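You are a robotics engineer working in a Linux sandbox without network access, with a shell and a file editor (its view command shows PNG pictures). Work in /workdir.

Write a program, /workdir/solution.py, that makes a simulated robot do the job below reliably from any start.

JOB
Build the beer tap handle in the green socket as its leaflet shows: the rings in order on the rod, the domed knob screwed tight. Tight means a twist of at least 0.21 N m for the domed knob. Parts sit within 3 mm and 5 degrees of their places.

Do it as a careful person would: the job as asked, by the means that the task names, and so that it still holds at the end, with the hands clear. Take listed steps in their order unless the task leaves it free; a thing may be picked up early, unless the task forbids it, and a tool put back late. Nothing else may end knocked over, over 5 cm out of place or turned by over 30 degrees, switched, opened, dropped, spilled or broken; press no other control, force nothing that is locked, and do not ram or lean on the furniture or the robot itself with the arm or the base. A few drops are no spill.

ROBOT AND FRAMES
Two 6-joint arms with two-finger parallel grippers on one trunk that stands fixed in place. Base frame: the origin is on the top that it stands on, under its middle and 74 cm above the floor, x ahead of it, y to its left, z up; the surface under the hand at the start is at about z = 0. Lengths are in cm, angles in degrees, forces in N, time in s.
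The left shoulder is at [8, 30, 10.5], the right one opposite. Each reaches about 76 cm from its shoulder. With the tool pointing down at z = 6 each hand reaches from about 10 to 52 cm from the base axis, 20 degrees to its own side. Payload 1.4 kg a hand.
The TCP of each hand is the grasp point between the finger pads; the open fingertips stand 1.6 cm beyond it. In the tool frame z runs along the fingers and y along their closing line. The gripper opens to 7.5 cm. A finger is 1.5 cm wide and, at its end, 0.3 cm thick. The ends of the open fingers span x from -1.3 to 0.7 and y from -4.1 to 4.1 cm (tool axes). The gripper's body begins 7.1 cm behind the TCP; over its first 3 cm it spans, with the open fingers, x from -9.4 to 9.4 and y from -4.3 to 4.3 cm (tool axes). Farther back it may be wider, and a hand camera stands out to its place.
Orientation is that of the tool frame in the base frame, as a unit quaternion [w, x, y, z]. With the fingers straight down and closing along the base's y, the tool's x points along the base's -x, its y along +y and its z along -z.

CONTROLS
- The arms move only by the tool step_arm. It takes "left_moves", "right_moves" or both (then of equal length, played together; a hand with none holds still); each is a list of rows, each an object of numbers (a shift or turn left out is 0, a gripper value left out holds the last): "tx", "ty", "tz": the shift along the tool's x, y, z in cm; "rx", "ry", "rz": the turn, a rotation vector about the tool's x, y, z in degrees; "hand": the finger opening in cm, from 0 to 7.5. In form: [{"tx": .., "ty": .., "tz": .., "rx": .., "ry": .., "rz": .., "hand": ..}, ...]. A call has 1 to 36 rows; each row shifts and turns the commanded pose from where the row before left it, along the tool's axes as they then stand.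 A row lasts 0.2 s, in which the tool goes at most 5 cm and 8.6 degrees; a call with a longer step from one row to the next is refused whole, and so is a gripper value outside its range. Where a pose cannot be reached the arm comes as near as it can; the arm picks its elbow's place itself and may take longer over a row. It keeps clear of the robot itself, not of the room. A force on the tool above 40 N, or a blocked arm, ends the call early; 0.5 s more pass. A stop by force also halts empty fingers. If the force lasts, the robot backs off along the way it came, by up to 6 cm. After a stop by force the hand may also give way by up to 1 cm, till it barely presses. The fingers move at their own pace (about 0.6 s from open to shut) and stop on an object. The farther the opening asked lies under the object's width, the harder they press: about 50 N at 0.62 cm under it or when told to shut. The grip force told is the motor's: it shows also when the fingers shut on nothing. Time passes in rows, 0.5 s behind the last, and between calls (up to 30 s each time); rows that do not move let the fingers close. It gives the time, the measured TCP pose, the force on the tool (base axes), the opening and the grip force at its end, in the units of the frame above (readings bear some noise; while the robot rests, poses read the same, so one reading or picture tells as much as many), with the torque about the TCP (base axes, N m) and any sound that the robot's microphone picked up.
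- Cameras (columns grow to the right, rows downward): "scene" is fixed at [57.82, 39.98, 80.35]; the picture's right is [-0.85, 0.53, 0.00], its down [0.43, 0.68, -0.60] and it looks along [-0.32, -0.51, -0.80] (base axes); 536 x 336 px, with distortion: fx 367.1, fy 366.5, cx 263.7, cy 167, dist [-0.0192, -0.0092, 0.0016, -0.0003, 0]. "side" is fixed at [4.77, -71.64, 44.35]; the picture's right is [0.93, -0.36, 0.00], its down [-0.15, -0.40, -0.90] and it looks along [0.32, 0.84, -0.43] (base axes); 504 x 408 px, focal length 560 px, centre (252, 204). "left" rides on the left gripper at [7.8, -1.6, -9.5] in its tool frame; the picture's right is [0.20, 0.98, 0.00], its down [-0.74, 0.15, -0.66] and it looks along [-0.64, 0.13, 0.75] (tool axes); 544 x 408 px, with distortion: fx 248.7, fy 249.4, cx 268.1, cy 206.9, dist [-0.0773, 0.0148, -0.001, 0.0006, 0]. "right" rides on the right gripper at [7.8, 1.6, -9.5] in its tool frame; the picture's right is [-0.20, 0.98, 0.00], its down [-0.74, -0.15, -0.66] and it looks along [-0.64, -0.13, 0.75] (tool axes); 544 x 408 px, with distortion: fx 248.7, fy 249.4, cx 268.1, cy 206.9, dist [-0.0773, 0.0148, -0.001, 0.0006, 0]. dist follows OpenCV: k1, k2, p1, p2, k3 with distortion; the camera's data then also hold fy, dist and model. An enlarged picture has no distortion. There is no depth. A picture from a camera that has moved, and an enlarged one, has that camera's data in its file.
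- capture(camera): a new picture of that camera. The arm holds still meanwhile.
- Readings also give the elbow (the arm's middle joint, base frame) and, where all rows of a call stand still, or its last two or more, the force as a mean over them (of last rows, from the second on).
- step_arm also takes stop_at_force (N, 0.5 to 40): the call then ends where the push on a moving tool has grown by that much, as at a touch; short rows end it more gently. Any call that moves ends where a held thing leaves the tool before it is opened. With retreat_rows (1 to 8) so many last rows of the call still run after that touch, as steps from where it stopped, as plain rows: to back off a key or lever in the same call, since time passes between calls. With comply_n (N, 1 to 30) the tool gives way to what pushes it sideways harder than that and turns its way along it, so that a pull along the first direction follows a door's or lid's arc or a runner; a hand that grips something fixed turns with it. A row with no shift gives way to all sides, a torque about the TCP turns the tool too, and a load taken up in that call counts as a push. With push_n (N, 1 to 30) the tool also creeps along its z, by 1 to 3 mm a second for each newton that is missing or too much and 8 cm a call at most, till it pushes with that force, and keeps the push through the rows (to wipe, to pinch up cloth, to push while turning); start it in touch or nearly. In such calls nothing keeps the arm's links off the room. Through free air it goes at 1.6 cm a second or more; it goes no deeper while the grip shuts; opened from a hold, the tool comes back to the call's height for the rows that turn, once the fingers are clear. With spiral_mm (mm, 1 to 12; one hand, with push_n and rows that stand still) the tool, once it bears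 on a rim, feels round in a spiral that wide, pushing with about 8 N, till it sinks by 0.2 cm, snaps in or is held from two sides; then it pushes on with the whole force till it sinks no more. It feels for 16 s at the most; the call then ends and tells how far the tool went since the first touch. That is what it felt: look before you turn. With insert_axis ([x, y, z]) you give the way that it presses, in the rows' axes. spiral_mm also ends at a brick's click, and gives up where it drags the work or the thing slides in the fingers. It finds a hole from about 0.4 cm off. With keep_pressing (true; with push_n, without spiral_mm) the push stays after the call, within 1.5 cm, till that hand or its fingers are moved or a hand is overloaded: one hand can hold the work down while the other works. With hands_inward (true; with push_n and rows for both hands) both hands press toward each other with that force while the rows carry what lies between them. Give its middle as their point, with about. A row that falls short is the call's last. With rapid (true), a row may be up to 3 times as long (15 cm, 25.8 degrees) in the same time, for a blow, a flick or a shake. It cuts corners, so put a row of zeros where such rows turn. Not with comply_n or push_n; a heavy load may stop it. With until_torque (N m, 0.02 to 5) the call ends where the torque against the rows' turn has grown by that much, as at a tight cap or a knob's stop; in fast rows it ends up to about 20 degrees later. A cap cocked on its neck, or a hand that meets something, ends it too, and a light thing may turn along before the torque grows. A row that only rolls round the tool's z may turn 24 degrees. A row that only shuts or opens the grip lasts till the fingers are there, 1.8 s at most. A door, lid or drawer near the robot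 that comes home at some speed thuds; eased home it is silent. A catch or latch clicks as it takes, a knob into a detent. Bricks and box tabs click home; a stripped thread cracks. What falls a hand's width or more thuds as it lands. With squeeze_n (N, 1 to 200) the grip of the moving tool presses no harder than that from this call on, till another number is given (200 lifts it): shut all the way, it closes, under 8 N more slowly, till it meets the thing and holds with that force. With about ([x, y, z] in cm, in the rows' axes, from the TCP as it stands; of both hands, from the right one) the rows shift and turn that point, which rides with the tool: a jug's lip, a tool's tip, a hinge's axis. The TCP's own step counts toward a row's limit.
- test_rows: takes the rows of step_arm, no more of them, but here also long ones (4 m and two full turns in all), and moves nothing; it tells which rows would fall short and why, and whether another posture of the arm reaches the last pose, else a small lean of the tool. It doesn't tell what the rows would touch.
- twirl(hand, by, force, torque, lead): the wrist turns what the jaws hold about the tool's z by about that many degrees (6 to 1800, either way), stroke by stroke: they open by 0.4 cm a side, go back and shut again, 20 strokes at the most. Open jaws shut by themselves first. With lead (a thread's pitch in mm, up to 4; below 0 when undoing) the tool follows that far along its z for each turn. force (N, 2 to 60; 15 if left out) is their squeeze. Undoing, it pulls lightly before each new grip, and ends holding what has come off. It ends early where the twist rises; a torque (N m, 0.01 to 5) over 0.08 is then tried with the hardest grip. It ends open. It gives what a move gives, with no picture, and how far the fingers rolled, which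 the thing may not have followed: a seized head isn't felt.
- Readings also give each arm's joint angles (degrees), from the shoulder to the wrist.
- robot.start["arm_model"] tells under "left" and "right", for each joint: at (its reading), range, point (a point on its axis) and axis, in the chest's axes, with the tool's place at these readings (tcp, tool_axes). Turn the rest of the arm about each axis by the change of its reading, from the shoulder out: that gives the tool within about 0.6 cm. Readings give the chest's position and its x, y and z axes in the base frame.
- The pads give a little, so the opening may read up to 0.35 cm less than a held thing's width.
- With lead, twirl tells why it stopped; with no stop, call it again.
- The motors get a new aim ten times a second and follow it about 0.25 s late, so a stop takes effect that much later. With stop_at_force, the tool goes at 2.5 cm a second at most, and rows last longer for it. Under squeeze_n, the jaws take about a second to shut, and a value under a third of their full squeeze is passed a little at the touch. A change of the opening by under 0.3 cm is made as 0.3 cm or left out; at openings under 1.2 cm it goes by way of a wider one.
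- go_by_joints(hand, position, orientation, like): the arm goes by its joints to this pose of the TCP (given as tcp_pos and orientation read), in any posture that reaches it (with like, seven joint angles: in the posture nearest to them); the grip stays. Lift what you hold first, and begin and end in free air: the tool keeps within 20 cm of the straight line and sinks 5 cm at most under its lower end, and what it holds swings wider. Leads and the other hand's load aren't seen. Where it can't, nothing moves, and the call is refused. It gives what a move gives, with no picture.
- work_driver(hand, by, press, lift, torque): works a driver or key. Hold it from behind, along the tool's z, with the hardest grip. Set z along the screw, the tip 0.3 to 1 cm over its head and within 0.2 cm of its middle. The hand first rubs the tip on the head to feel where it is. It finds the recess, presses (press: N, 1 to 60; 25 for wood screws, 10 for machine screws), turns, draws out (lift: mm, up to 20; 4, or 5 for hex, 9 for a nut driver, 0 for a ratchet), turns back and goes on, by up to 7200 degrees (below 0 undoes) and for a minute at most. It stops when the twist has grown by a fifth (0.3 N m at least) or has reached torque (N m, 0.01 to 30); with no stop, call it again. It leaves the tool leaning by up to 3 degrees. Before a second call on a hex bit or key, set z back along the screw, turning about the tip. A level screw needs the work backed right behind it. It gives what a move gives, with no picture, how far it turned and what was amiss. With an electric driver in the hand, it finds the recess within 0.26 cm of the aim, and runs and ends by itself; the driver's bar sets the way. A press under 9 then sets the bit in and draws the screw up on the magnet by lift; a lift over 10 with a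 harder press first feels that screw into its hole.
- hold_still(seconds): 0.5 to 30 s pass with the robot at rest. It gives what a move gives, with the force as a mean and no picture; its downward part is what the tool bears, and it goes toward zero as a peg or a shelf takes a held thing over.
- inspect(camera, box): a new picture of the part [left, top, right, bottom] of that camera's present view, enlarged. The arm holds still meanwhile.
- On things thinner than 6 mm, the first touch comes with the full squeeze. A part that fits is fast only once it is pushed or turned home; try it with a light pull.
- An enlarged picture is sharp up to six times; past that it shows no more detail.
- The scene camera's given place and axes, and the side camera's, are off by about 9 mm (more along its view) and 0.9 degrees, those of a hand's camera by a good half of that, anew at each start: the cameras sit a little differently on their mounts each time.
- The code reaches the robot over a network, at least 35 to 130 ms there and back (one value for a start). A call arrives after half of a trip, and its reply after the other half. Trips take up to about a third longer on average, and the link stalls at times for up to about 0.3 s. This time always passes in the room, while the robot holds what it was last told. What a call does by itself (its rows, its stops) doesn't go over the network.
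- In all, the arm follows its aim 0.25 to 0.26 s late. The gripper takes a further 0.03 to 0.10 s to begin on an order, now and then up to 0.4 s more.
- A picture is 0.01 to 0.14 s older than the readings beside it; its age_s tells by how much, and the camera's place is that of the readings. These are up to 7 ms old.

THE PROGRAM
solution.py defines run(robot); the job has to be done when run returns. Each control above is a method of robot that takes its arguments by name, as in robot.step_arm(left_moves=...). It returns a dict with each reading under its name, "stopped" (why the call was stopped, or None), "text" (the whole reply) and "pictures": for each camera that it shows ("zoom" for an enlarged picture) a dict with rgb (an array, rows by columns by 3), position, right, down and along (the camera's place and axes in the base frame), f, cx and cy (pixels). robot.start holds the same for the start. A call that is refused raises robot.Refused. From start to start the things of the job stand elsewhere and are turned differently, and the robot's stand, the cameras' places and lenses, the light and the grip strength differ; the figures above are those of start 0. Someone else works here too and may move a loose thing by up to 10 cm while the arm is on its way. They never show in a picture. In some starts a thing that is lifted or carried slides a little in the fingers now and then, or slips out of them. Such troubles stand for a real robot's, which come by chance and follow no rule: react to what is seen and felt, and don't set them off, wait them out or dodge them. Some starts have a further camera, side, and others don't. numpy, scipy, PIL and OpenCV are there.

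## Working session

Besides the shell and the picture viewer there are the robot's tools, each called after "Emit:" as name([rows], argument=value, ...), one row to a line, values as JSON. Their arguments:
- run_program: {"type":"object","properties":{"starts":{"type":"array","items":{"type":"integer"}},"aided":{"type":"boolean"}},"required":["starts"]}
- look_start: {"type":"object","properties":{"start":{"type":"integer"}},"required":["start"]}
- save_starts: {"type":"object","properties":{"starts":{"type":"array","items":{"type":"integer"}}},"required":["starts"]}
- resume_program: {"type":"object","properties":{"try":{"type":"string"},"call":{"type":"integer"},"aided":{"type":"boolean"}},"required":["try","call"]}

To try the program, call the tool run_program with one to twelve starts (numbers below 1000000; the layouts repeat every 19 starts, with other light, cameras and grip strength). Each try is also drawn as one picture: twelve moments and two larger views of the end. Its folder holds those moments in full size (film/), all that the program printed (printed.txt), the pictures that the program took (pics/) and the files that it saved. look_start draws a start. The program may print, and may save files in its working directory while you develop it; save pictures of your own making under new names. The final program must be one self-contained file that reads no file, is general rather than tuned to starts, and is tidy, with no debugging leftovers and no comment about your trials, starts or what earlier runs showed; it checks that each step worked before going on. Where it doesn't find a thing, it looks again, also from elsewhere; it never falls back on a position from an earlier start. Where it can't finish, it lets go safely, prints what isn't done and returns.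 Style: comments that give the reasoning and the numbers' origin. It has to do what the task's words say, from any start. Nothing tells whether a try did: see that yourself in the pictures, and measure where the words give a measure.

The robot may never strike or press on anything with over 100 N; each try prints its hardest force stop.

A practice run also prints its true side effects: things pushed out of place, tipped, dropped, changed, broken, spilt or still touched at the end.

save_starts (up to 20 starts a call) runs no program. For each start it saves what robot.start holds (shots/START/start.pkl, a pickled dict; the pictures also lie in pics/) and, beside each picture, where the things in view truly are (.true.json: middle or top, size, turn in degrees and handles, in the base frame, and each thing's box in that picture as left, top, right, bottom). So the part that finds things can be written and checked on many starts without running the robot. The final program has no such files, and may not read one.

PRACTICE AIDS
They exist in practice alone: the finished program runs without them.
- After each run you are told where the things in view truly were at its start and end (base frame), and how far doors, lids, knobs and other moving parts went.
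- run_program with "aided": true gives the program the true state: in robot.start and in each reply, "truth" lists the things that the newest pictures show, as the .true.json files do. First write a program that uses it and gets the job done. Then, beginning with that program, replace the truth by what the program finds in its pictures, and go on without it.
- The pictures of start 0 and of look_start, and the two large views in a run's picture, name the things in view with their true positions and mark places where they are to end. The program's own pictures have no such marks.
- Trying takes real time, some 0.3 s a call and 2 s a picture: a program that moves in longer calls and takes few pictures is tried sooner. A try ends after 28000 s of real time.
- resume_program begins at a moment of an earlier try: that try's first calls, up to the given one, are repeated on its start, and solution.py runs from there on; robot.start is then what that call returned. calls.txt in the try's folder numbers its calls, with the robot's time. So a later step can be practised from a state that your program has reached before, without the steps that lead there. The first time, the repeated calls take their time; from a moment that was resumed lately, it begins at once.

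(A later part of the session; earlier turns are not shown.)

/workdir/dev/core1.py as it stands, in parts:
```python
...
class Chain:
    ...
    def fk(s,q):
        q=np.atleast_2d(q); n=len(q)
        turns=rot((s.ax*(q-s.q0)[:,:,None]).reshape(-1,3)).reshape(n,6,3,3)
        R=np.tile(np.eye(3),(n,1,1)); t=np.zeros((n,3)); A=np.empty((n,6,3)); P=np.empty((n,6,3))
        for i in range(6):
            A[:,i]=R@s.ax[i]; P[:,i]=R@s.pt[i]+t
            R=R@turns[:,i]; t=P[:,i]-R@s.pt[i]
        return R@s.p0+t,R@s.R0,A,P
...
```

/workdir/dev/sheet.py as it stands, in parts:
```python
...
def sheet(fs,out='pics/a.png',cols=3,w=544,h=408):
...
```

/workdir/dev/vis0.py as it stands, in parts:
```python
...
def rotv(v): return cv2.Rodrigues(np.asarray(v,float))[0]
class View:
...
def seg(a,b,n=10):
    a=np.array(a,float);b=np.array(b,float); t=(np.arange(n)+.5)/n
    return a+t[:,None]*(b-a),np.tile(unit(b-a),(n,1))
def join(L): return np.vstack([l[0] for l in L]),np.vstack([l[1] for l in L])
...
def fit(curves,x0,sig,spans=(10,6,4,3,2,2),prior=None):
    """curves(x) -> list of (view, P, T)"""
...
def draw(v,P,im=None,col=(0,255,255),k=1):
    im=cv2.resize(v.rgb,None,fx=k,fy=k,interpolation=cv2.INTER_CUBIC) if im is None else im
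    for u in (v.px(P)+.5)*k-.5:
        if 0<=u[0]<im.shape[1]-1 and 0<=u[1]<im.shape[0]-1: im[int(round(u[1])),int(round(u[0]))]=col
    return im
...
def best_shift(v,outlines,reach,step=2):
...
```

View /workdir/pics/a.png

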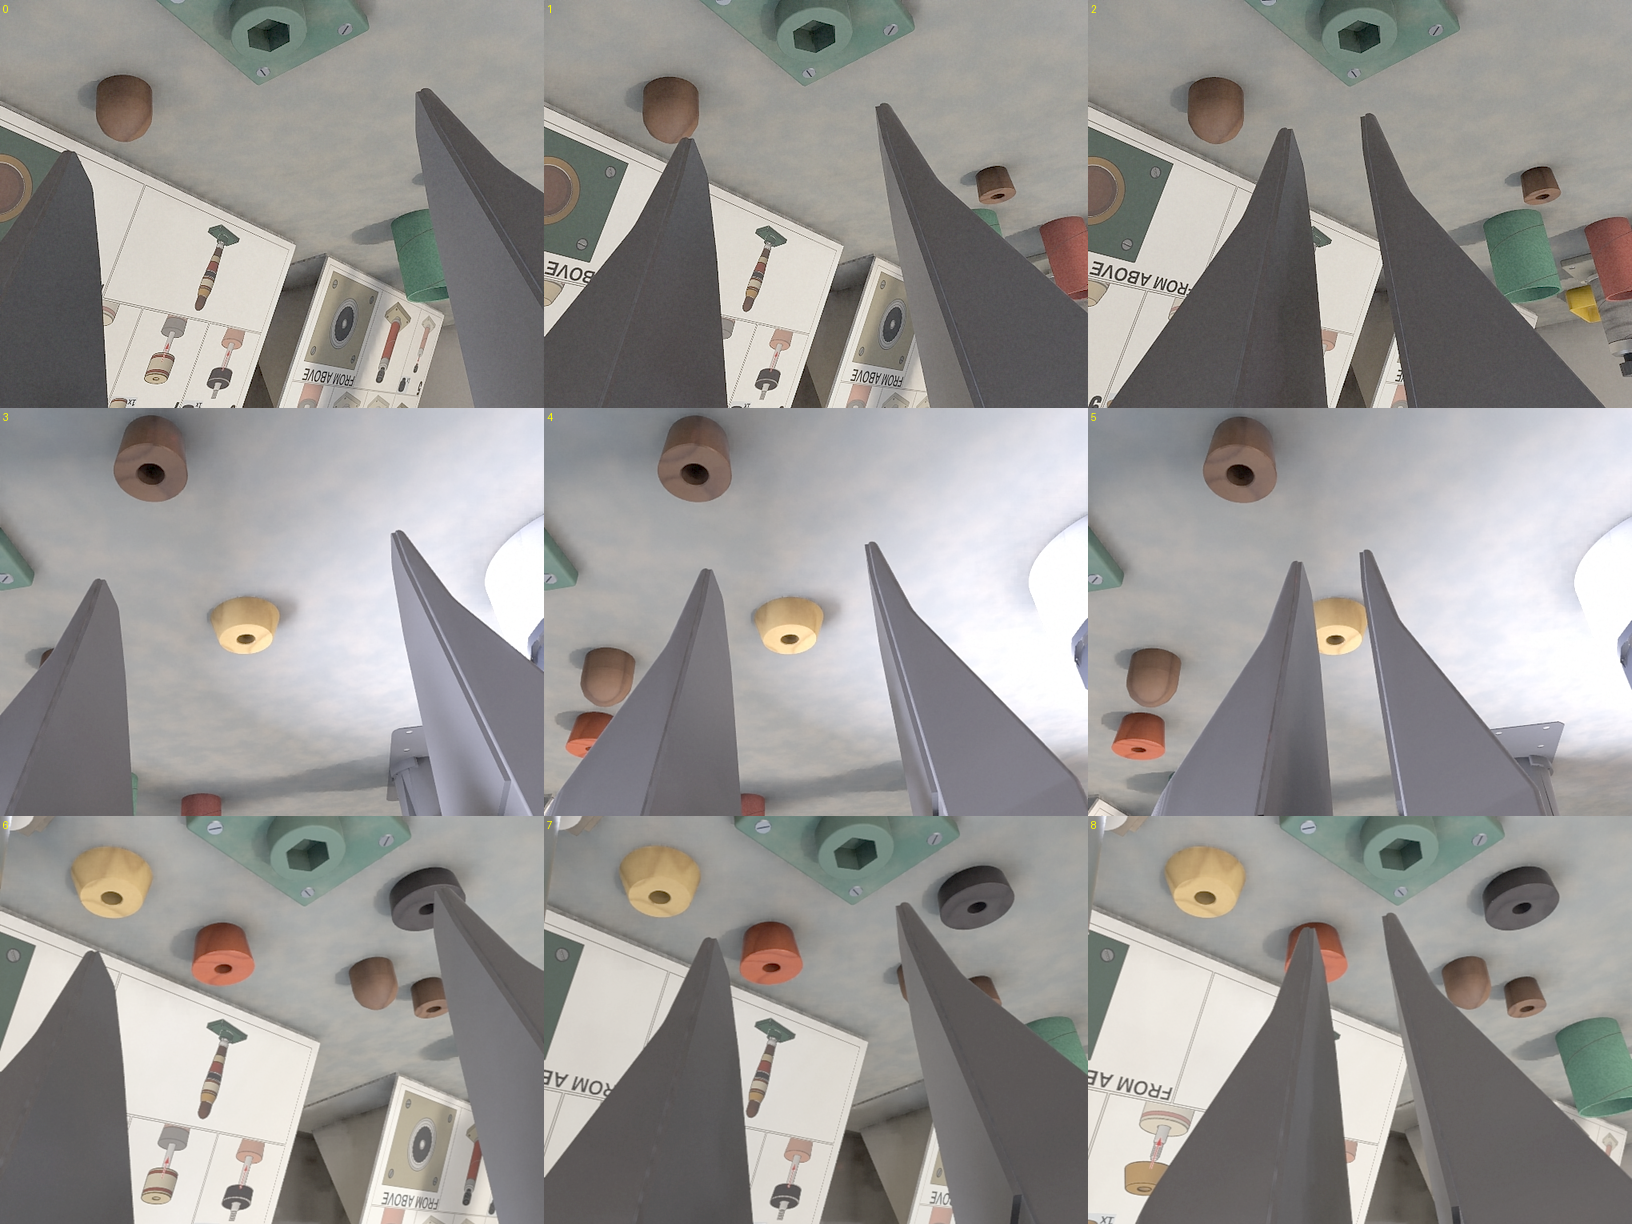

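```bash
cd /workdir; cat > dev/t10.py <<'E'
exec(open('dev/core1.py').read()); exec(open('dev/vis0.py').read()); from sheet import sheet
HE={3:[-.93,-.12,.55,0,.64,-.2],0:[.35,.08,-.13,-.18,.25,0],2:[.9,.29,-.6,.14,-.04,.16],7:[-.58,-.41,-.2,.18,-.13,-.18],9:[-.95,-.61,.23,-.27,0,0],17:[.57,-.08,-.28,.44,-.22,-.19]}
sets=[]
for s in (3,0,2,7,9,17):
    L=pickle.load(open(f'runs/005_start{s}/log.pkl','rb')); st=[l for l in L if l[0]=='start'][0][1]
    for h in('right','left'):
        ch=Chain(st,h); V=[]
        for l in L:
            if l[0]=='pic' and l[1]==h and l[2]=='fingers' and l[4]>3:
                v=View(l[5]); p,R,_,_=ch.fk(l[3]); v.pos=R[0].T@(v.pos-p[0]); v.R=R[0].T@v.R; V.append((v,l[4]))
        sets.append((s,h,V))
G0=np.array([[.5,.3,1.6],[.5,.65,-.8],[.4,2.2,-5],[.5,0,1.6],[-.7,0,1.6],[-3.6,0,-1.8]])
def fingers(G,w):
    Ls=[]
    for s in(-1,1):
        P=(G+[0,w/2,0])*[1,s,1]
        Ls+=[seg(P[0],P[1],12),seg(P[1],P[2],16),seg(P[0],P[3],4),seg(P[3],P[4],6),seg(P[4],P[5],16)]
    return join(Ls)
def mv(v,x):
    w=copy.copy(v); w.pos=v.pos+x[:3]; w.R=rotv(x[3:])@v.R; return w
X=[];PR=[];SG=[]
for s,h,V in sets:
    v,w=V[0]; H=[v.R[:,2]*k for k in np.arange(-1.6,1.7,.4)]; P,T=fingers(G0,w)
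    sc,j,sh=best_shift(v,[(P-k,T) for k in H],60,3)
    x0=np.r_[H[j]-v.R[:,:2]@sh/v.f[0]*13,0,0,0]
    x,info=fit(lambda x:[(mv(v,x),*fingers(G0,w)) for v,w in V],x0,[.5]*3+[.002]*3,spans=(15,12,8,6),prior=np.zeros(6))
    print(s,h,sc,x[:3],info['good']); X.append(x)
    if h=='right': PR.append(np.r_[HE[s][:3],np.radians(HE[s][3:])]); SG.append([.02,.02,.05,.002,.002,.002])
    else: PR.append(np.zeros(6)); SG.append([.5]*3+[.006]*3)
def curves(x): return [(mv(v,x[18+6*i:24+6*i]),*fingers(x[:18].reshape(6,3),w)) for i,(s,h,V) in enumerate(sets) for v,w in V]
sg=np.array([[.3,.3,.001],[.3,.3,1],[.3,.3,.001],[.3,.05,.001],[.3,.05,.001],[1,.05,.001]])
x,info=fit(curves,np.r_[G0.ravel(),np.ravel(X)],np.r_[sg.ravel(),np.ravel(SG)],spans=(15,12,10,8,6,4,3,3,2,2),prior=np.r_[G0.ravel(),np.ravel(PR)])
print(x[:18].reshape(6,3),info['good']); X=x[18:].reshape(-1,6); print(np.c_[X[:,:3],np.degrees(X[:,3:]),np.array(PR)[:,:3]])
sheet([draw(*c[:2]) for c in curves(x)][::4])
E
python3 dev/t10.py
```

```text
3 right 0.5039824 [-1.07 -0.09  1.13] 0.3888888888888889
3 left 0.53428257 [0.08 0.58 0.01] 0.4583333333333333
0 right 0.6098603 [0.25 0.06 0.3 ] 0.5092592592592593
0 left 0.4879675 [-0.62 -0.06  0.23] 0.4675925925925926
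2 right 0.61891246 [ 0.65  0.12 -0.37] 0.5972222222222222
2 left 0.46980053 [-0.35  0.25  0.77] 0.4027777777777778
7 right 0.5741629 [-0.76 -0.42  0.06] 0.5092592592592593
7 left 0.32374147 [-1.01  0.7   1.24] 0.49537037037037035
9 right 0.47174022 [-1.14 -0.66  0.68] 0.46296296296296297
9 left 0.5442257 [-0.55  0.04  0.01] 0.4212962962962963
17 right 0.5036295 [ 0.4  -0.15 -0.25] 0.5
17 left 0.5090824 [-0.03  0.63  0.39] 0.46296296296296297
[[ 0.49  0.31  1.6 ]
 [ 0.51  0.8  -1.25]
 [ 0.57  2.32 -5.  ]
 [ 0.39  0.07  1.6 ]
 [-0.75  0.05  1.6 ]
 [-3.19  0.05 -1.8 ]] 0.6145833333333334
[[-0.93 -0.09  0.64 -0.1   0.68 -0.34 -0.93 -0.12  0.55]
 [ 0.19  0.52 -0.23  0.04  0.16 -0.35  0.    0.    0.  ]
 [ 0.38  0.08 -0.03 -0.22  0.47  0.06  0.35  0.08 -0.13]
 [-0.46 -0.03 -0.03  0.26  0.    0.36  0.    0.    0.  ]
 [ 0.87  0.27 -0.6   0.26 -0.19  0.27  0.9   0.29 -0.6 ]
 [-0.14  0.18  0.45 -0.21 -0.06  0.07  0.    0.    0.  ]
 [-0.58 -0.4  -0.24  0.08 -0.14 -0.18 -0.58 -0.41 -0.2 ]
 [-0.86  0.68  1.03  0.05 -0.04 -0.1   0.    0.    0.  ]
 [-0.95 -0.63  0.3  -0.2   0.06  0.1  -0.95 -0.61  0.23]
 [-0.41  0.04 -0.28  0.09  0.07  0.14  0.    0.    0.  ]
 [ 0.57 -0.09 -0.32  0.51 -0.3  -0.16  0.57 -0.08 -0.28]
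 [ 0.07  0.52  0.13 -0.14  0.23 -0.46  0.    0.    0.  ]]
```

View /workdir/pics/a.png

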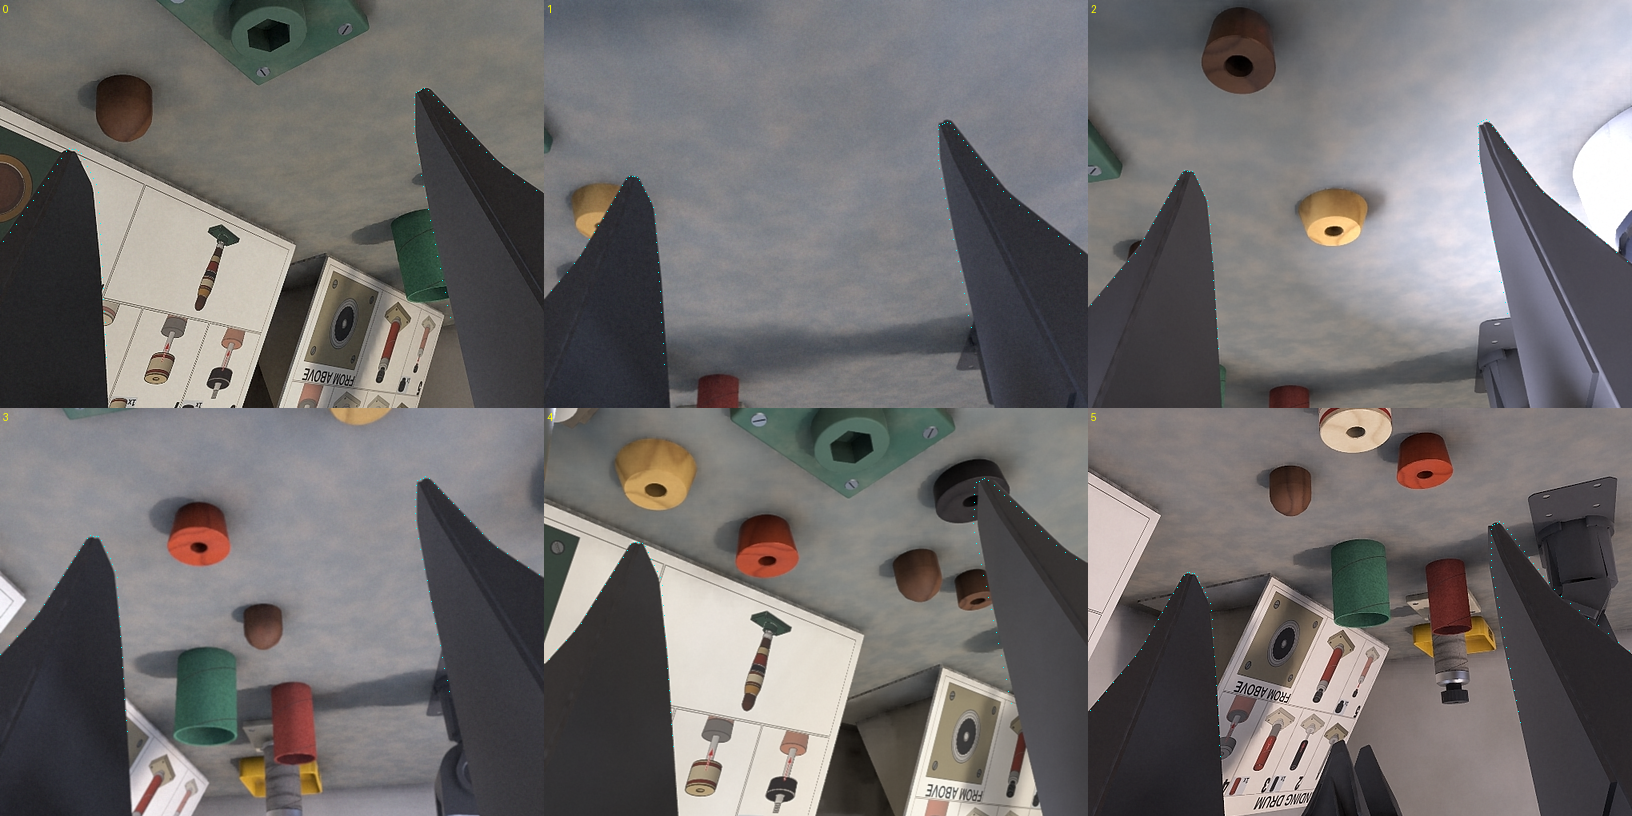

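```bash
cd /workdir
cat > dev/t11.py <<'E'
exec(open('dev/core1.py').read())
from scipy.optimize import least_squares
for j in range(6):
  out=[]
  for s in (3,0,2,7,9,17):
    L=pickle.load(open(f'runs/005_start{s}/log.pkl','rb'))
    M=[l for l in L if l[0]=='move' and l[1]=='right']
    c=np.degrees([m[3][j] for m in M]);q=np.degrees([m[4][j] for m in M])
    dc=np.diff(c); dq=np.diff(q); lag=(c-q)[:-1]; ok=np.abs(dc)<2
    def pred(x):
        K,d,b,cr=x; t=np.linspace(-3,3,1201)[:,None]; l=(lag-b)*(1-cr)
        f=t+np.clip(l+K*t,-d,d)-(lag-b)-dc
        return np.array([np.interp(0,f[:,i],t[:,0]) for i in range(len(dc))])
    r=least_squares(lambda x:(pred(x)-dq)[ok],[4,.4,0,.05]); out.append('K%4.1f d%.2f b%5.2f c%5.2f r%.2f'%(*r.x,r.fun.std()))
  print(j,' | '.join(out[:5]))
E
python3 dev/t11.py
```

```text
0 K 0.4 d0.32 b 0.02 c 0.57 r0.11 | K 1.9 d0.34 b 0.02 c 0.37 r0.10 | K 0.7 d0.26 b 0.16 c 0.72 r0.13 | K 0.9 d0.29 b 0.08 c 0.41 r0.15 | K 1.6 d0.38 b-0.04 c 0.30 r0.12
1 K 1.7 d0.58 b-0.02 c 0.64 r0.14 | K 6.6 d0.53 b-0.18 c 1.67 r0.10 | K60.6 d0.44 b-0.15 c 8.89 r0.12 | K 2.3 d0.55 b 0.02 c 1.01 r0.15 | K 2.5 d0.56 b-0.30 c 0.54 r0.14
2 K 2.5 d0.77 b 0.16 c 0.64 r0.17 | K 9.1 d0.45 b-0.11 c 2.37 r0.13 | K11.5 d0.72 b 0.08 c-0.00 r0.16 | K 7.3 d0.46 b-0.36 c 0.80 r0.17 | K 5.1 d0.38 b-0.00 c 0.89 r0.15
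3 K 4.5 d0.49 b-0.24 c 0.49 r0.12 | K 2.1 d0.44 b-0.01 c 1.15 r0.10 | K 2.2 d0.44 b-0.07 c 0.25 r0.14 | K 1.3 d0.50 b 0.09 c 0.74 r0.16 | K 2.4 d0.38 b 0.02 c 0.94 r0.13
4 K 2.9 d0.42 b 0.10 c 0.63 r0.12 | K 2.0 d0.43 b-0.09 c 0.94 r0.11 | K 2.2 d0.41 b 0.04 c 0.39 r0.12 | K10.1 d0.33 b-0.12 c 1.70 r0.13 | K 1.7 d0.38 b-0.01 c 0.71 r0.12
5 K 1.2 d0.45 b 0.08 c 0.93 r0.15 | K 2.2 d0.43 b-0.02 c 0.51 r0.12 | K 1.3 d0.32 b 0.07 c 0.62 r0.15 | K 1.1 d0.47 b 0.04 c 0.52 r0.18 | K 1.0 d0.58 b 0.00 c 0.94 r0.13
```

```bash
cd /workdir && ls -la . dev runs && cat dev/core1.py
```

```text
.:
total 48
drwxr-xr-x  7 agent agent 4096 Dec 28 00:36 .
drwxr-xr-x 22 root  root  4096 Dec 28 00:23 ..
drwxr-xr-x  2 agent agent 4096 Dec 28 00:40 dev
drwxr-xr-x  2 agent agent 4096 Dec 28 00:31 pics
drwxr-xr-x 11 agent agent 4096 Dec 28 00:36 runs
drwxr-xr-x 20 agent agent 4096 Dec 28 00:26 shots
-rw-r--r--  1 agent agent 8281 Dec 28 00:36 solution.py
drwxr-xr-x  3 agent agent 4096 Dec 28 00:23 start0
-rw-r--r--  1 agent agent  597 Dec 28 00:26 tab.py

dev:
total 204
drwxr-xr-x 2 agent agent   4096 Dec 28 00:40 .
drwxr-xr-x 7 agent agent   4096 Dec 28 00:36 ..
-rw-r--r-- 1 agent agent 104887 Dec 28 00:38 D.pkl
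-rw-r--r-- 1 agent agent   1074 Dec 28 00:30 cam0.py
-rw-r--r-- 1 agent agent   5674 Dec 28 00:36 core1.py
-rw-r--r-- 1 agent agent    960 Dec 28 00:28 exp1.py
-rw-r--r-- 1 agent agent   1409 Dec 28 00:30 exp2.py
-rw-r--r-- 1 agent agent   2607 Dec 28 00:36 exp3.py
-rw-r--r-- 1 agent agent   1440 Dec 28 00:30 kin.py
-rw-r--r-- 1 agent agent   2196 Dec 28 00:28 lib0.py
-rw-r--r-- 1 agent agent    624 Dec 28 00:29 sheet.py
-rw-r--r-- 1 agent agent    702 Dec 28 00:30 t1.py
-rw-r--r-- 1 agent agent   2169 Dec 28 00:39 t10.py
-rw-r--r-- 1 agent agent    751 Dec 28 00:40 t11.py
-rw-r--r-- 1 agent agent   1185 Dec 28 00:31 t2.py
-rw-r--r-- 1 agent agent   2221 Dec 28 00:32 t3.py
-rw-r--r-- 1 agent agent   1439 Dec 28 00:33 t3b.py
-rw-r--r-- 1 agent agent    601 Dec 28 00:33 t4.py
-rw-r--r-- 1 agent agent   1057 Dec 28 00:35 t5.py
-rw-r--r-- 1 agent agent    849 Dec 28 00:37 t6.py
-rw-r--r-- 1 agent agent    864 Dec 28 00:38 t7.py
-rw-r--r-- 1 agent agent   1548 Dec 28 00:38 t8.py
-rw-r--r-- 1 agent agent    323 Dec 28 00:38 t9.py
-rw-r--r-- 1 agent agent   6390 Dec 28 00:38 vis0.py

runs:
total 44
drwxr-xr-x 11 agent agent 4096 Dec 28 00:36 .
drwxr-xr-x  7 agent agent 4096 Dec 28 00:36 ..
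drwxr-xr-x  4 agent agent 4096 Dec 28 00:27 002_start12
drwxr-xr-x  4 agent agent 4096 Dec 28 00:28 003_start12
drwxr-xr-x  4 agent agent 4096 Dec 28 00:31 004_start12
drwxr-xr-x  4 agent agent 4096 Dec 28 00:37 005_start0
drwxr-xr-x  4 agent agent 4096 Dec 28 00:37 005_start17
drwxr-xr-x  4 agent agent 4096 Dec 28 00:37 005_start2
drwxr-xr-x  4 agent agent 4096 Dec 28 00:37 005_start3
drwxr-xr-x  4 agent agent 4096 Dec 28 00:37 005_start7
drwxr-xr-x  4 agent agent 4096 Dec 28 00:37 005_start9
import numpy as np, pickle, time
from scipy.spatial.transform import Rotation
np.set_printoptions(precision=2,suppress=True,linewidth=170)
UP=np.array([0.,0,1])
def rot(v): return Rotation.from_rotvec(v).as_matrix()
def rotvec(R): return Rotation.from_matrix(R).as_rotvec()
def aim(yaw,tilt):
    return rot(UP*np.radians(yaw))@rot([0,-np.radians(tilt),0])@np.diag([-1.,1,-1])
class Chain:
    def __init__(s,start,hand):
        m=start['arm_model'][hand]; c=np.array(start['chest position']); A=np.array(start['chest axes']).T
        s.used=[i for i,(lo,hi) in enumerate(m['range']) if hi>lo]
        s.q0=np.radians(m['at'])[s.used]; s.lo,s.hi=np.radians(m['range'])[s.used].T
        s.pt=np.array(m['point'])[s.used]@A.T+c
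        ax=np.array(m['axis'])[s.used]@A.T; s.ax=ax/np.linalg.norm(ax,axis=1)[:,None]
        s.p0=A@np.array(m['tcp'])+c
        s.R0=Rotation.from_matrix(A@np.array(m['tool_axes']).T).as_matrix()
    def fk(s,q):
        q=np.atleast_2d(q); n=len(q)
        turns=rot((s.ax*(q-s.q0)[:,:,None]).reshape(-1,3)).reshape(n,6,3,3)
        R=np.tile(np.eye(3),(n,1,1)); t=np.zeros((n,3)); A=np.empty((n,6,3)); P=np.empty((n,6,3))
        for i in range(6):
            A[:,i]=R@s.ax[i]; P[:,i]=R@s.pt[i]+t
            R=R@turns[:,i]; t=P[:,i]-R@s.pt[i]
        return R@s.p0+t,R@s.R0,A,P
    def ik(s,p,R,q=None):
        p=np.atleast_2d(p); R=np.broadcast_to(R,(len(p),3,3))
        if q is None:
            q=np.tile(s.q0,(len(p),1)); w=p+R@[-4.4,0,-16.5]-s.pt[0]
            az=np.arctan2(w[:,1],w[:,0]); q[:,0]=az*s.ax[0,2]
            d=np.arctan2(-R[:,0,1],R[:,1,1])-az; q[:,5]=((d+np.pi)%(2*np.pi)-np.pi)*s.ax[5,2]
        q=np.array(np.broadcast_to(q,(len(p),6)))
        for it in range(30):
            pp,RR,A,P=s.fk(q)
            e=np.c_[p-pp,20*rotvec(R@RR.transpose(0,2,1))]
            if np.abs(e).max()<1e-3: break
            J=np.concatenate([np.cross(A,pp[:,None]-P),20*A],2)
            d=np.linalg.solve(J@J.transpose(0,2,1)+.2*np.eye(6),J@e[:,:,None])[:,:,0]
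            q+=d*np.minimum(1,.4/(np.abs(d).max(1,keepdims=True)+1e-9))
        slack=np.degrees(np.minimum(q-s.lo,s.hi-q).min(1))
        return q,np.where(np.abs(e).max(1)<.02,slack,-99)
def grid(xs,ys,zs): return np.stack(np.meshgrid(xs,ys,zs),-1).reshape(-1,3)
def hand_points(side,w):
    P=[]
    for z,back,thick in[(1.6,-.8,.3),(.5,-1.7,.5),(-1,-3,.9),(-2.5,-4.4,1.4),(-4,-6.6,1.9),(-5.5,-9.8,2.3),(-6.6,-9.8,2.3)]:
        P.append(grid(np.linspace(back,.6,int((.6-back)/1.5)+2),[-w/2-thick,-w/2,w/2,w/2+thick],[z]))
    P.append(grid(np.linspace(-9.4,.8,8),np.linspace(-4.5,4.5,7),[-7.1,-9.8]))
    P.append(grid([-1.5,0,1.5],[-1.4,1.4],[-1.5,0,1.5])+[8.6,1.8*side,-10.4])
    P.append(np.linspace([-1.5,0,-13],[8,1.7*side,-11],8))
    return np.vstack(P)
def clearance(chain,side,q,w,posts,board):
    p,R,A,J=chain.fk(q); H=hand_points(side,w)
    pts=p[:,None]+H@R.transpose(0,2,1)
    t=np.linspace(0,1,9)[:,None]
    balls=np.concatenate([p[:,None]+np.array([[-4.4,0,z] for z in(-12,-15,-18)])@R.transpose(0,2,1),J[:,4:5],J[:,2:3]+t*(J[:,3:4]-J[:,2:3])],1)
    pts=np.concatenate([pts,balls],1); rad=np.r_[np.zeros(len(H)),np.full(balls.shape[1],4.2)]
    d=pts[:,:,2]+1.5
    for x,y,r,h in posts:
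        a=np.hypot(pts[:,:,0]-x,pts[:,:,1]-y)-r; b=pts[:,:,2]-h
        d=np.minimum(d,np.hypot(np.maximum(a,0),np.maximum(b,0))+np.minimum(np.maximum(a,b),0))
    d=np.minimum(d,(board-pts[:,:,0])*.87+pts[:,:,2]*.5)
    return (d-rad).min(1)
LOG=[]
class Arm:
    def __init__(s,robot,name):
        s.robot=robot; s.name=name; s.side=1 if name=='right' else -1; s.chain=Chain(robot.start,name); s.take(robot.start); s.cmd=s.q.copy()
    def take(s,r):
        w,x,y,z=r[s.name+'_orientation']; s.last=r
        s.q=s.chain.ik(r[s.name+'_tcp_pos'],Rotation.from_quat([x,y,z,w]).as_matrix(),np.radians(r[s.name+'_joint angles'])[s.chain.used])[0][0]
    def play(s,Q,hand=None,**k):
        p,R,_,_=s.chain.fk(np.vstack([s.cmd,Q])); Rt=R[:-1].transpose(0,2,1)
        d=np.c_[(Rt@np.diff(p,axis=0)[:,:,None])[:,:,0],np.degrees(rotvec(Rt@R[1:]))]
        rows=[dict(zip(('tx','ty','tz','rx','ry','rz'),map(float,r))) for r in d]
        if hand is not None: rows[0]['hand']=hand
        for i in range(0,len(rows),36):
            r=s.robot.step_arm(**{s.name+'_moves':rows[i:i+36]},**k)
        q0=s.q; s.take(r); s.cmd=np.array(Q[-1]); LOG.append(('move',s.name,q0,s.cmd,s.q,r[s.name+'_wrist_force'],r['text']))
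        if r['stopped'] or 'reach' in r['text']: print('!!',r['stopped'],r['text'][-400:])
        return r
    def rows(s,way):
        Q=[]
        for a,b in zip(way[:-1],way[1:]):
            p,R,_,_=s.chain.fk(np.linspace(a,b,21))
            n=max(np.linalg.norm(np.diff(p,axis=0),axis=1).max()*20/3.5,np.degrees(np.linalg.norm(rotvec(R[:-1].transpose(0,2,1)@R[1:]),axis=1).max())*20/7)
            Q+=list(np.linspace(a,b,int(n)+2)[1:])
        return np.array(Q)
    def plan(s,goal,posts,board,w=7.5,need=1.5):
        rng=np.random.default_rng(0); ends=np.array([s.cmd,goal]); p,R,_,_=s.chain.fk(ends)
        need=min(need,clearance(s.chain,s.side,ends,w,posts,board).min()-.3)
        def ok(a,b): return clearance(s.chain,s.side,np.linspace(a,b,int(np.abs(a-b).max()/.03)+3),w,posts,board).min()>need
        if ok(*ends): return list(ends)
        for k in range(150):
            up=p.copy(); up[:,2]=rng.uniform(np.minimum(p[:,2],23),24); up[:,:2]+=rng.normal(0,min(k/10,6),(2,2))
            yaw=np.degrees(np.arctan2(-R[:,0,1],R[:,1,1]))
            v,sl=s.chain.ik(up,np.array([aim(y,28) for y in yaw]))
            if sl.min()>3 and ok(ends[0],v[0]) and ok(v[1],ends[1]) and ok(*v): return [ends[0],v[0],v[1],ends[1]]
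```

```bash
cd /workdir && cat dev/vis0.py dev/exp3.py
```

```text
import cv2
from scipy import ndimage as ndi
from scipy.optimize import least_squares
def unit(v): return v/np.linalg.norm(v,axis=-1,keepdims=True)
def rotv(v): return cv2.Rodrigues(np.asarray(v,float))[0]
class View:
    def __init__(s,pic):
        s.rgb=pic['rgb']; s.pos=np.array(pic['position'],float)
        U,_,V=np.linalg.svd(np.array([pic['right'],pic['down'],pic['along']]).T); s.R=U@V
        s.f=np.array([pic['f'],pic.get('fy',pic['f'])]); s.c=np.array([pic['cx'],pic['cy']])-.5
        s.dist=np.array(pic.get('dist',np.zeros(5)),float)
        s.h,s.w=s.rgb.shape[:2]
        s.log=np.log(cv2.GaussianBlur(s.rgb.astype(np.float32),(0,0),.9)+20)
    def px(s,P):
        Q=(np.asarray(P)-s.pos)@s.R; z=np.maximum(Q[...,2],.1); x=Q[...,0]/z; y=Q[...,1]/z
        if s.dist.any():
            k1,k2,p1,p2,k3=s.dist; r2=np.minimum(x*x+y*y,3); g=1+k1*r2+k2*r2**2+k3*r2**3
            x,y=x*g+2*p1*x*y+p2*(r2+2*x*x),y*g+p1*(r2+2*y*y)+2*p2*x*y
        return np.stack([x,y],-1)*s.f+s.c
    def ray(s,uv):
        uv=np.atleast_2d(np.array(uv,float)); xy=(uv-s.c)/s.f
        if s.dist.any(): xy=cv2.undistortPoints(xy[:,None],np.eye(3),s.dist)[:,0]
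        return unit(np.c_[xy,np.ones(len(xy))]@s.R.T)
    def on(s,uv,z):
        d=s.ray(uv); return s.pos+d*((z-s.pos[2])/d[:,2:])
    def sample(s,uv,img=None):
        uv=np.asarray(uv,np.float32); img=s.log if img is None else img
        sh=uv.shape[:-1]; u=uv.reshape(sh[0],-1,2)
        return cv2.remap(img,u[...,0],u[...,1],cv2.INTER_LINEAR,borderMode=cv2.BORDER_REPLICATE).reshape(sh+img.shape[2:])
    def edges(s,uv,n,span):
        t=np.arange(-span-1,span+1.01,.5); tan=n[:,::-1]*[1,-1]
        prof=sum(s.sample(uv[:,None]+n[:,None]*t[:,None]+k*tan[:,None]) for k in(-1.5,0,1.5))/3
        g=np.linalg.norm(prof[:,4:]-prof[:,:-4],axis=2); t=t[2:-2]
        peak=np.zeros_like(g); peak[:,1:-1]=np.where((g[:,1:-1]>=g[:,:-2])&(g[:,1:-1]>g[:,2:]),g[:,1:-1],0)
        k=np.clip(np.argmax(np.minimum(peak,.25)*np.exp(-.5*(t/(.6*span))**2),1),1,len(t)-2); i=np.arange(len(k))
        a,b,c=g[i,k-1],g[i,k],g[i,k+1]
        off=t[k]+.5*np.clip(.5*(a-c)/np.minimum(a-2*b+c,-1e-6),-1,1)
        inside=(uv>2).all(1)&(uv<[s.w-3,s.h-3]).all(1)
        return off,peak[i,k]*inside
def circle(c,r,a0=0,a1=2*np.pi,n=48):
    a=a0+(np.arange(n)+.5)/n*(a1-a0); z=0*a
    return np.array(c)+r*np.c_[np.cos(a),np.sin(a),z],np.c_[-np.sin(a),np.cos(a),z]
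def seg(a,b,n=10):
    a=np.array(a,float);b=np.array(b,float); t=(np.arange(n)+.5)/n
    return a+t[:,None]*(b-a),np.tile(unit(b-a),(n,1))
def join(L): return np.vstack([l[0] for l in L]),np.vstack([l[1] for l in L])
def cone_outline(eye,r0,r1,h,hole):
    az=np.arctan2(eye[1],eye[0]); d=np.hypot(eye[0],eye[1]); k=(r1-r0)/h
    half=np.arccos(np.clip((r0+k*eye[2])/d,-1,1))
    L=[circle([0,0,h],r1,az,az+2*np.pi,48),circle([0,0,h],hole,az,az+2*np.pi,20),circle([0,0,0],r0,az-half,az+half,24)]
    for a in(az-half,az+half): L.append(seg([r0*np.cos(a),r0*np.sin(a),0],[r1*np.cos(a),r1*np.sin(a),h],6))
    return join(L)
def fit(curves,x0,sig,spans=(10,6,4,3,2,2),prior=None):
    """curves(x) -> list of (view, P, T)"""
    x=np.array(x0,float); xp=x.copy() if prior is None else np.array(prior,float); sig=np.array(sig,float)
    def pix(x): return np.vstack([v.px(P) for v,P,T in curves(x)])
    for span in spans:
        E=[];N=[];W=[]
        for v,P,T in curves(x):
            uv=v.px(P); t=unit(v.px(P+.01*T)-uv+1e-9); n=t[:,::-1]*[-1,1]
            off,g=v.edges(uv,n,span); E.append(uv+n*off[:,None]);N.append(n);W.append(np.clip((g-.02)/.08,0,1))
        E=np.vstack(E);N=np.vstack(N);W=np.concatenate(W)
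        u0=pix(x); r0=((u0-E)*N).sum(1); J=np.array([((pix(x+np.eye(len(x))[i]*1e-4)-u0)*N).sum(1)/1e-4 for i in range(len(x))]).T
        d=np.zeros(len(x)); sc=max(.5,span/4)
        for it in range(8):
            r=r0+J@d; w=W/(1+(r/sc)**2)**2/1.0**2
            H=J.T@(J*w[:,None])+np.diag(1/sig**2); d=-np.linalg.solve(H,J.T@(w*r0)+(x-xp)/sig**2)
        x=x+d
    r=r0+J@d
    return x,dict(good=np.mean((np.abs(r)<1)&(W>.2)),r=r,W=W,cov=np.linalg.inv(H))
def draw(v,P,im=None,col=(0,255,255),k=1):
    im=cv2.resize(v.rgb,None,fx=k,fy=k,interpolation=cv2.INTER_CUBIC) if im is None else im
    for u in (v.px(P)+.5)*k-.5:
        if 0<=u[0]<im.shape[1]-1 and 0<=u[1]<im.shape[0]-1: im[int(round(u[1])),int(round(u[0]))]=col
    return im
import copy
def best_shift(v,outlines,reach,step=2):
    small=cv2.resize(v.log,None,fx=1/step,fy=1/step,interpolation=cv2.INTER_AREA)
    gx=cv2.Sobel(small,cv2.CV_32F,1,0)/4; gy=cv2.Sobel(small,cv2.CV_32F,0,1)/4
    a=(gx*gx-gy*gy).sum(2); b=2*(gx*gy).sum(2); m=np.hypot(a,b)+.08**2
    k=int(reach/step); F=np.pad(cv2.GaussianBlur(np.dstack([a/m,b/m]),(0,0),1.0),((2*k,2*k),(2*k,2*k),(0,0)))
    best=(-1,0,None)
    for j,(P,T) in enumerate(outlines):
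        uv=v.px(P); t=unit(v.px(P+.01*T)-uv); ij=np.round((uv+.5)/step-.5).astype(int)+k
        score=np.zeros((2*k+1,2*k+1),np.float32)
        for (x,y),(tx,ty) in zip(ij,t):
            if 0<=x<F.shape[1]-2*k and 0<=y<F.shape[0]-2*k: score+=F[y:y+2*k+1,x:x+2*k+1]@np.float32([ty*ty-tx*tx,-2*tx*ty])
        y,x=np.unravel_index(score.argmax(),score.shape)
        if score[y,x]/len(P)>best[0]: best=(score[y,x]/len(P),j,np.array([x-k,y-k])*step)
    return best
def socket_outline(eye):
    Ls=[circle([a*2.5,b*3.5,1.0],.355,n=12) for a,b in[(-1,-1),(-1,1),(1,1),(1,-1)]]
    c=[np.array([1.117*np.cos(a),1.117*np.sin(a),2.36]) for a in np.radians(np.arange(7)*60)]
    Ls+=[seg(c[i],c[i+1],8) for i in range(6)]
    c=np.array([(-1,-1),(1,-1),(1,1),(-1,1),(-1,-1)])*[3.47,4.47]
    for i in range(4):
        m=(c[i]+c[i+1])/2; z=0 if (eye[:2]-m)@m>0 else .89
        Ls.append(seg([*(c[i]*.9+m*.1),z],[*(c[i+1]*.9+m*.1),z],14))
    return join(Ls)
def moved(v,x,C):
    w=copy.copy(v); R=rotv(x[3:6]); w.R=R@v.R; w.pos=C+R@(v.pos-C)+x[:3]; return w
def fit_socket(v,S):
    d=unit(S-v.pos); P,T=socket_outline(v.pos-S); H=[(k,a) for k in(-1.2,0,1.2) for a in(-.05,0,.05)]
    sc,j,sh=best_shift(v,[(P@rotv([0,0,a]).T+S+k*d,T) for k,a in H],90,3)
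    c=S+H[j][0]*d; c2=v.pos+v.ray(v.px(c)+sh)[0]*np.linalg.norm(c-v.pos)
    def curves(x):
        w=moved(v,x,S); P,T=socket_outline(w.pos-S); return [(w,P+S,T)]
    x,info=fit(curves,np.r_[S-c2,0,0,-H[j][1]],[1,1,1,.1,.1,.1],spans=(12,10,8,6,4,3,2,2),prior=np.zeros(6))
    return x,info,curves(x)[0],sc
def run(robot):
    st=robot.start; rng=np.random.default_rng(1); t0=time.process_time()
    T={t['name']:t for t in st['truth']}; rod=np.round(np.array(T['core rod']['centre'])-[3,3,0],-0); rod=np.round(rod/5)*5+[3,3,0]; S=np.array([rod[0]-5.5,rod[1]+12,0])
    posts=[(*t['centre'][:2],t['size'][0]/2,t['foot_top_z'][1]) for t in st['truth'] if t['size'][0]<6]+[(S[0],S[1],5.7,2.4),(0,0,6,60),(6,30,6,14),(6,-30,6,14)]
    board=S[0]+12.5
    arms=[Arm(robot,n) for n in('right','left')]
    LOG.append(('start',{k:v for k,v in st.items()},S))
    def snap(a,box,tag):
        r=robot.inspect(camera=a.name,box=box) if box else robot.capture(camera=a.name)
        LOG.append(('pic',a.name,tag,a.q,a.last[a.name+'_gripper_width'],list(r['pictures'].values())[0]))
    for a in arms:
        p,R,_,_=a.chain.fk(a.q); t=np.linspace(0,1,7)[1:]
        Q,sl=a.chain.ik(p+t[:,None]*[0,0,8.5],np.array([aim(0,22*k) for k in t]),a.q); print(sl); a.play(Q)
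    for a in arms:
        n=1500; base=a.chain.pt[0]; az=np.degrees(np.arctan2(S[1]-base[1],S[0]-base[0]))
        p=S+rng.uniform([-16,-14,4],[8,22,22],(n,3)); R=np.array([aim(az+y,t) for y,t in zip(rng.uniform(-70,70,n),rng.uniform(5,32,n))])
        q,sl=a.chain.ik(p,R); pic=st['pictures'][a.name]; p0,R0,_,_=a.chain.fk(a.chain.q0)
        mp=R0[0].T@(pic['position']-p0[0]); mR=R0[0].T@np.array([pic['right'],pic['down'],pic['along']]).T
        c=(((S+[0,0,1]-(p+R@mp))[:,None])@(R@mR))[:,0]; uv=c[:,:2]/c[:,2:]*249+[268,207]; half=6.5/c[:,2]*249
        good=(sl>6)&(uv[:,1]>half*.9)&(uv[:,1]<185-half*.3)&(np.abs(uv[:,0]-268)<170)&(clearance(a.chain,a.side,q,7.5,posts,board)>3)
        idx=np.nonzero(good)[0][:14 if a.side>0 else 6]; print(a.name,good.sum())
        idx=idx[np.argsort(q[idx,5])]
        for j,i in enumerate(idx):
            way=a.plan(q[i],posts,board)
            if way is None: print('no way'); continue
            a.play(a.rows(way))
            h=max(half[i],40); u,v=uv[i]; snap(a,[int(max(0,u-1.33*h)),int(max(0,v-h)),int(min(544,u+1.33*h)),int(v+h)],'socket')
            if j==2:
                for w in(7.5,4,1.5):
                    a.play([a.cmd]*4,hand=w); snap(a,[160,120,400,300],'fingers')
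                snap(a,None,'raw'); a.play([a.cmd]*4,hand=7.5)
            if j in(4,8) and a.side>0:
                for k in range(20): a.play([a.cmd+rng.normal(0,.008,6)])
        p,R,_,_=a.chain.fk(a.chain.q0); g=a.chain.ik([28,-32*a.side,22],aim(0,25))[0][0]
        way=a.plan(g,posts,board)
        if way: a.play(a.rows(way))
    print('cpu',time.process_time()-t0)
    pickle.dump(LOG,open('log.pkl','wb'))
```

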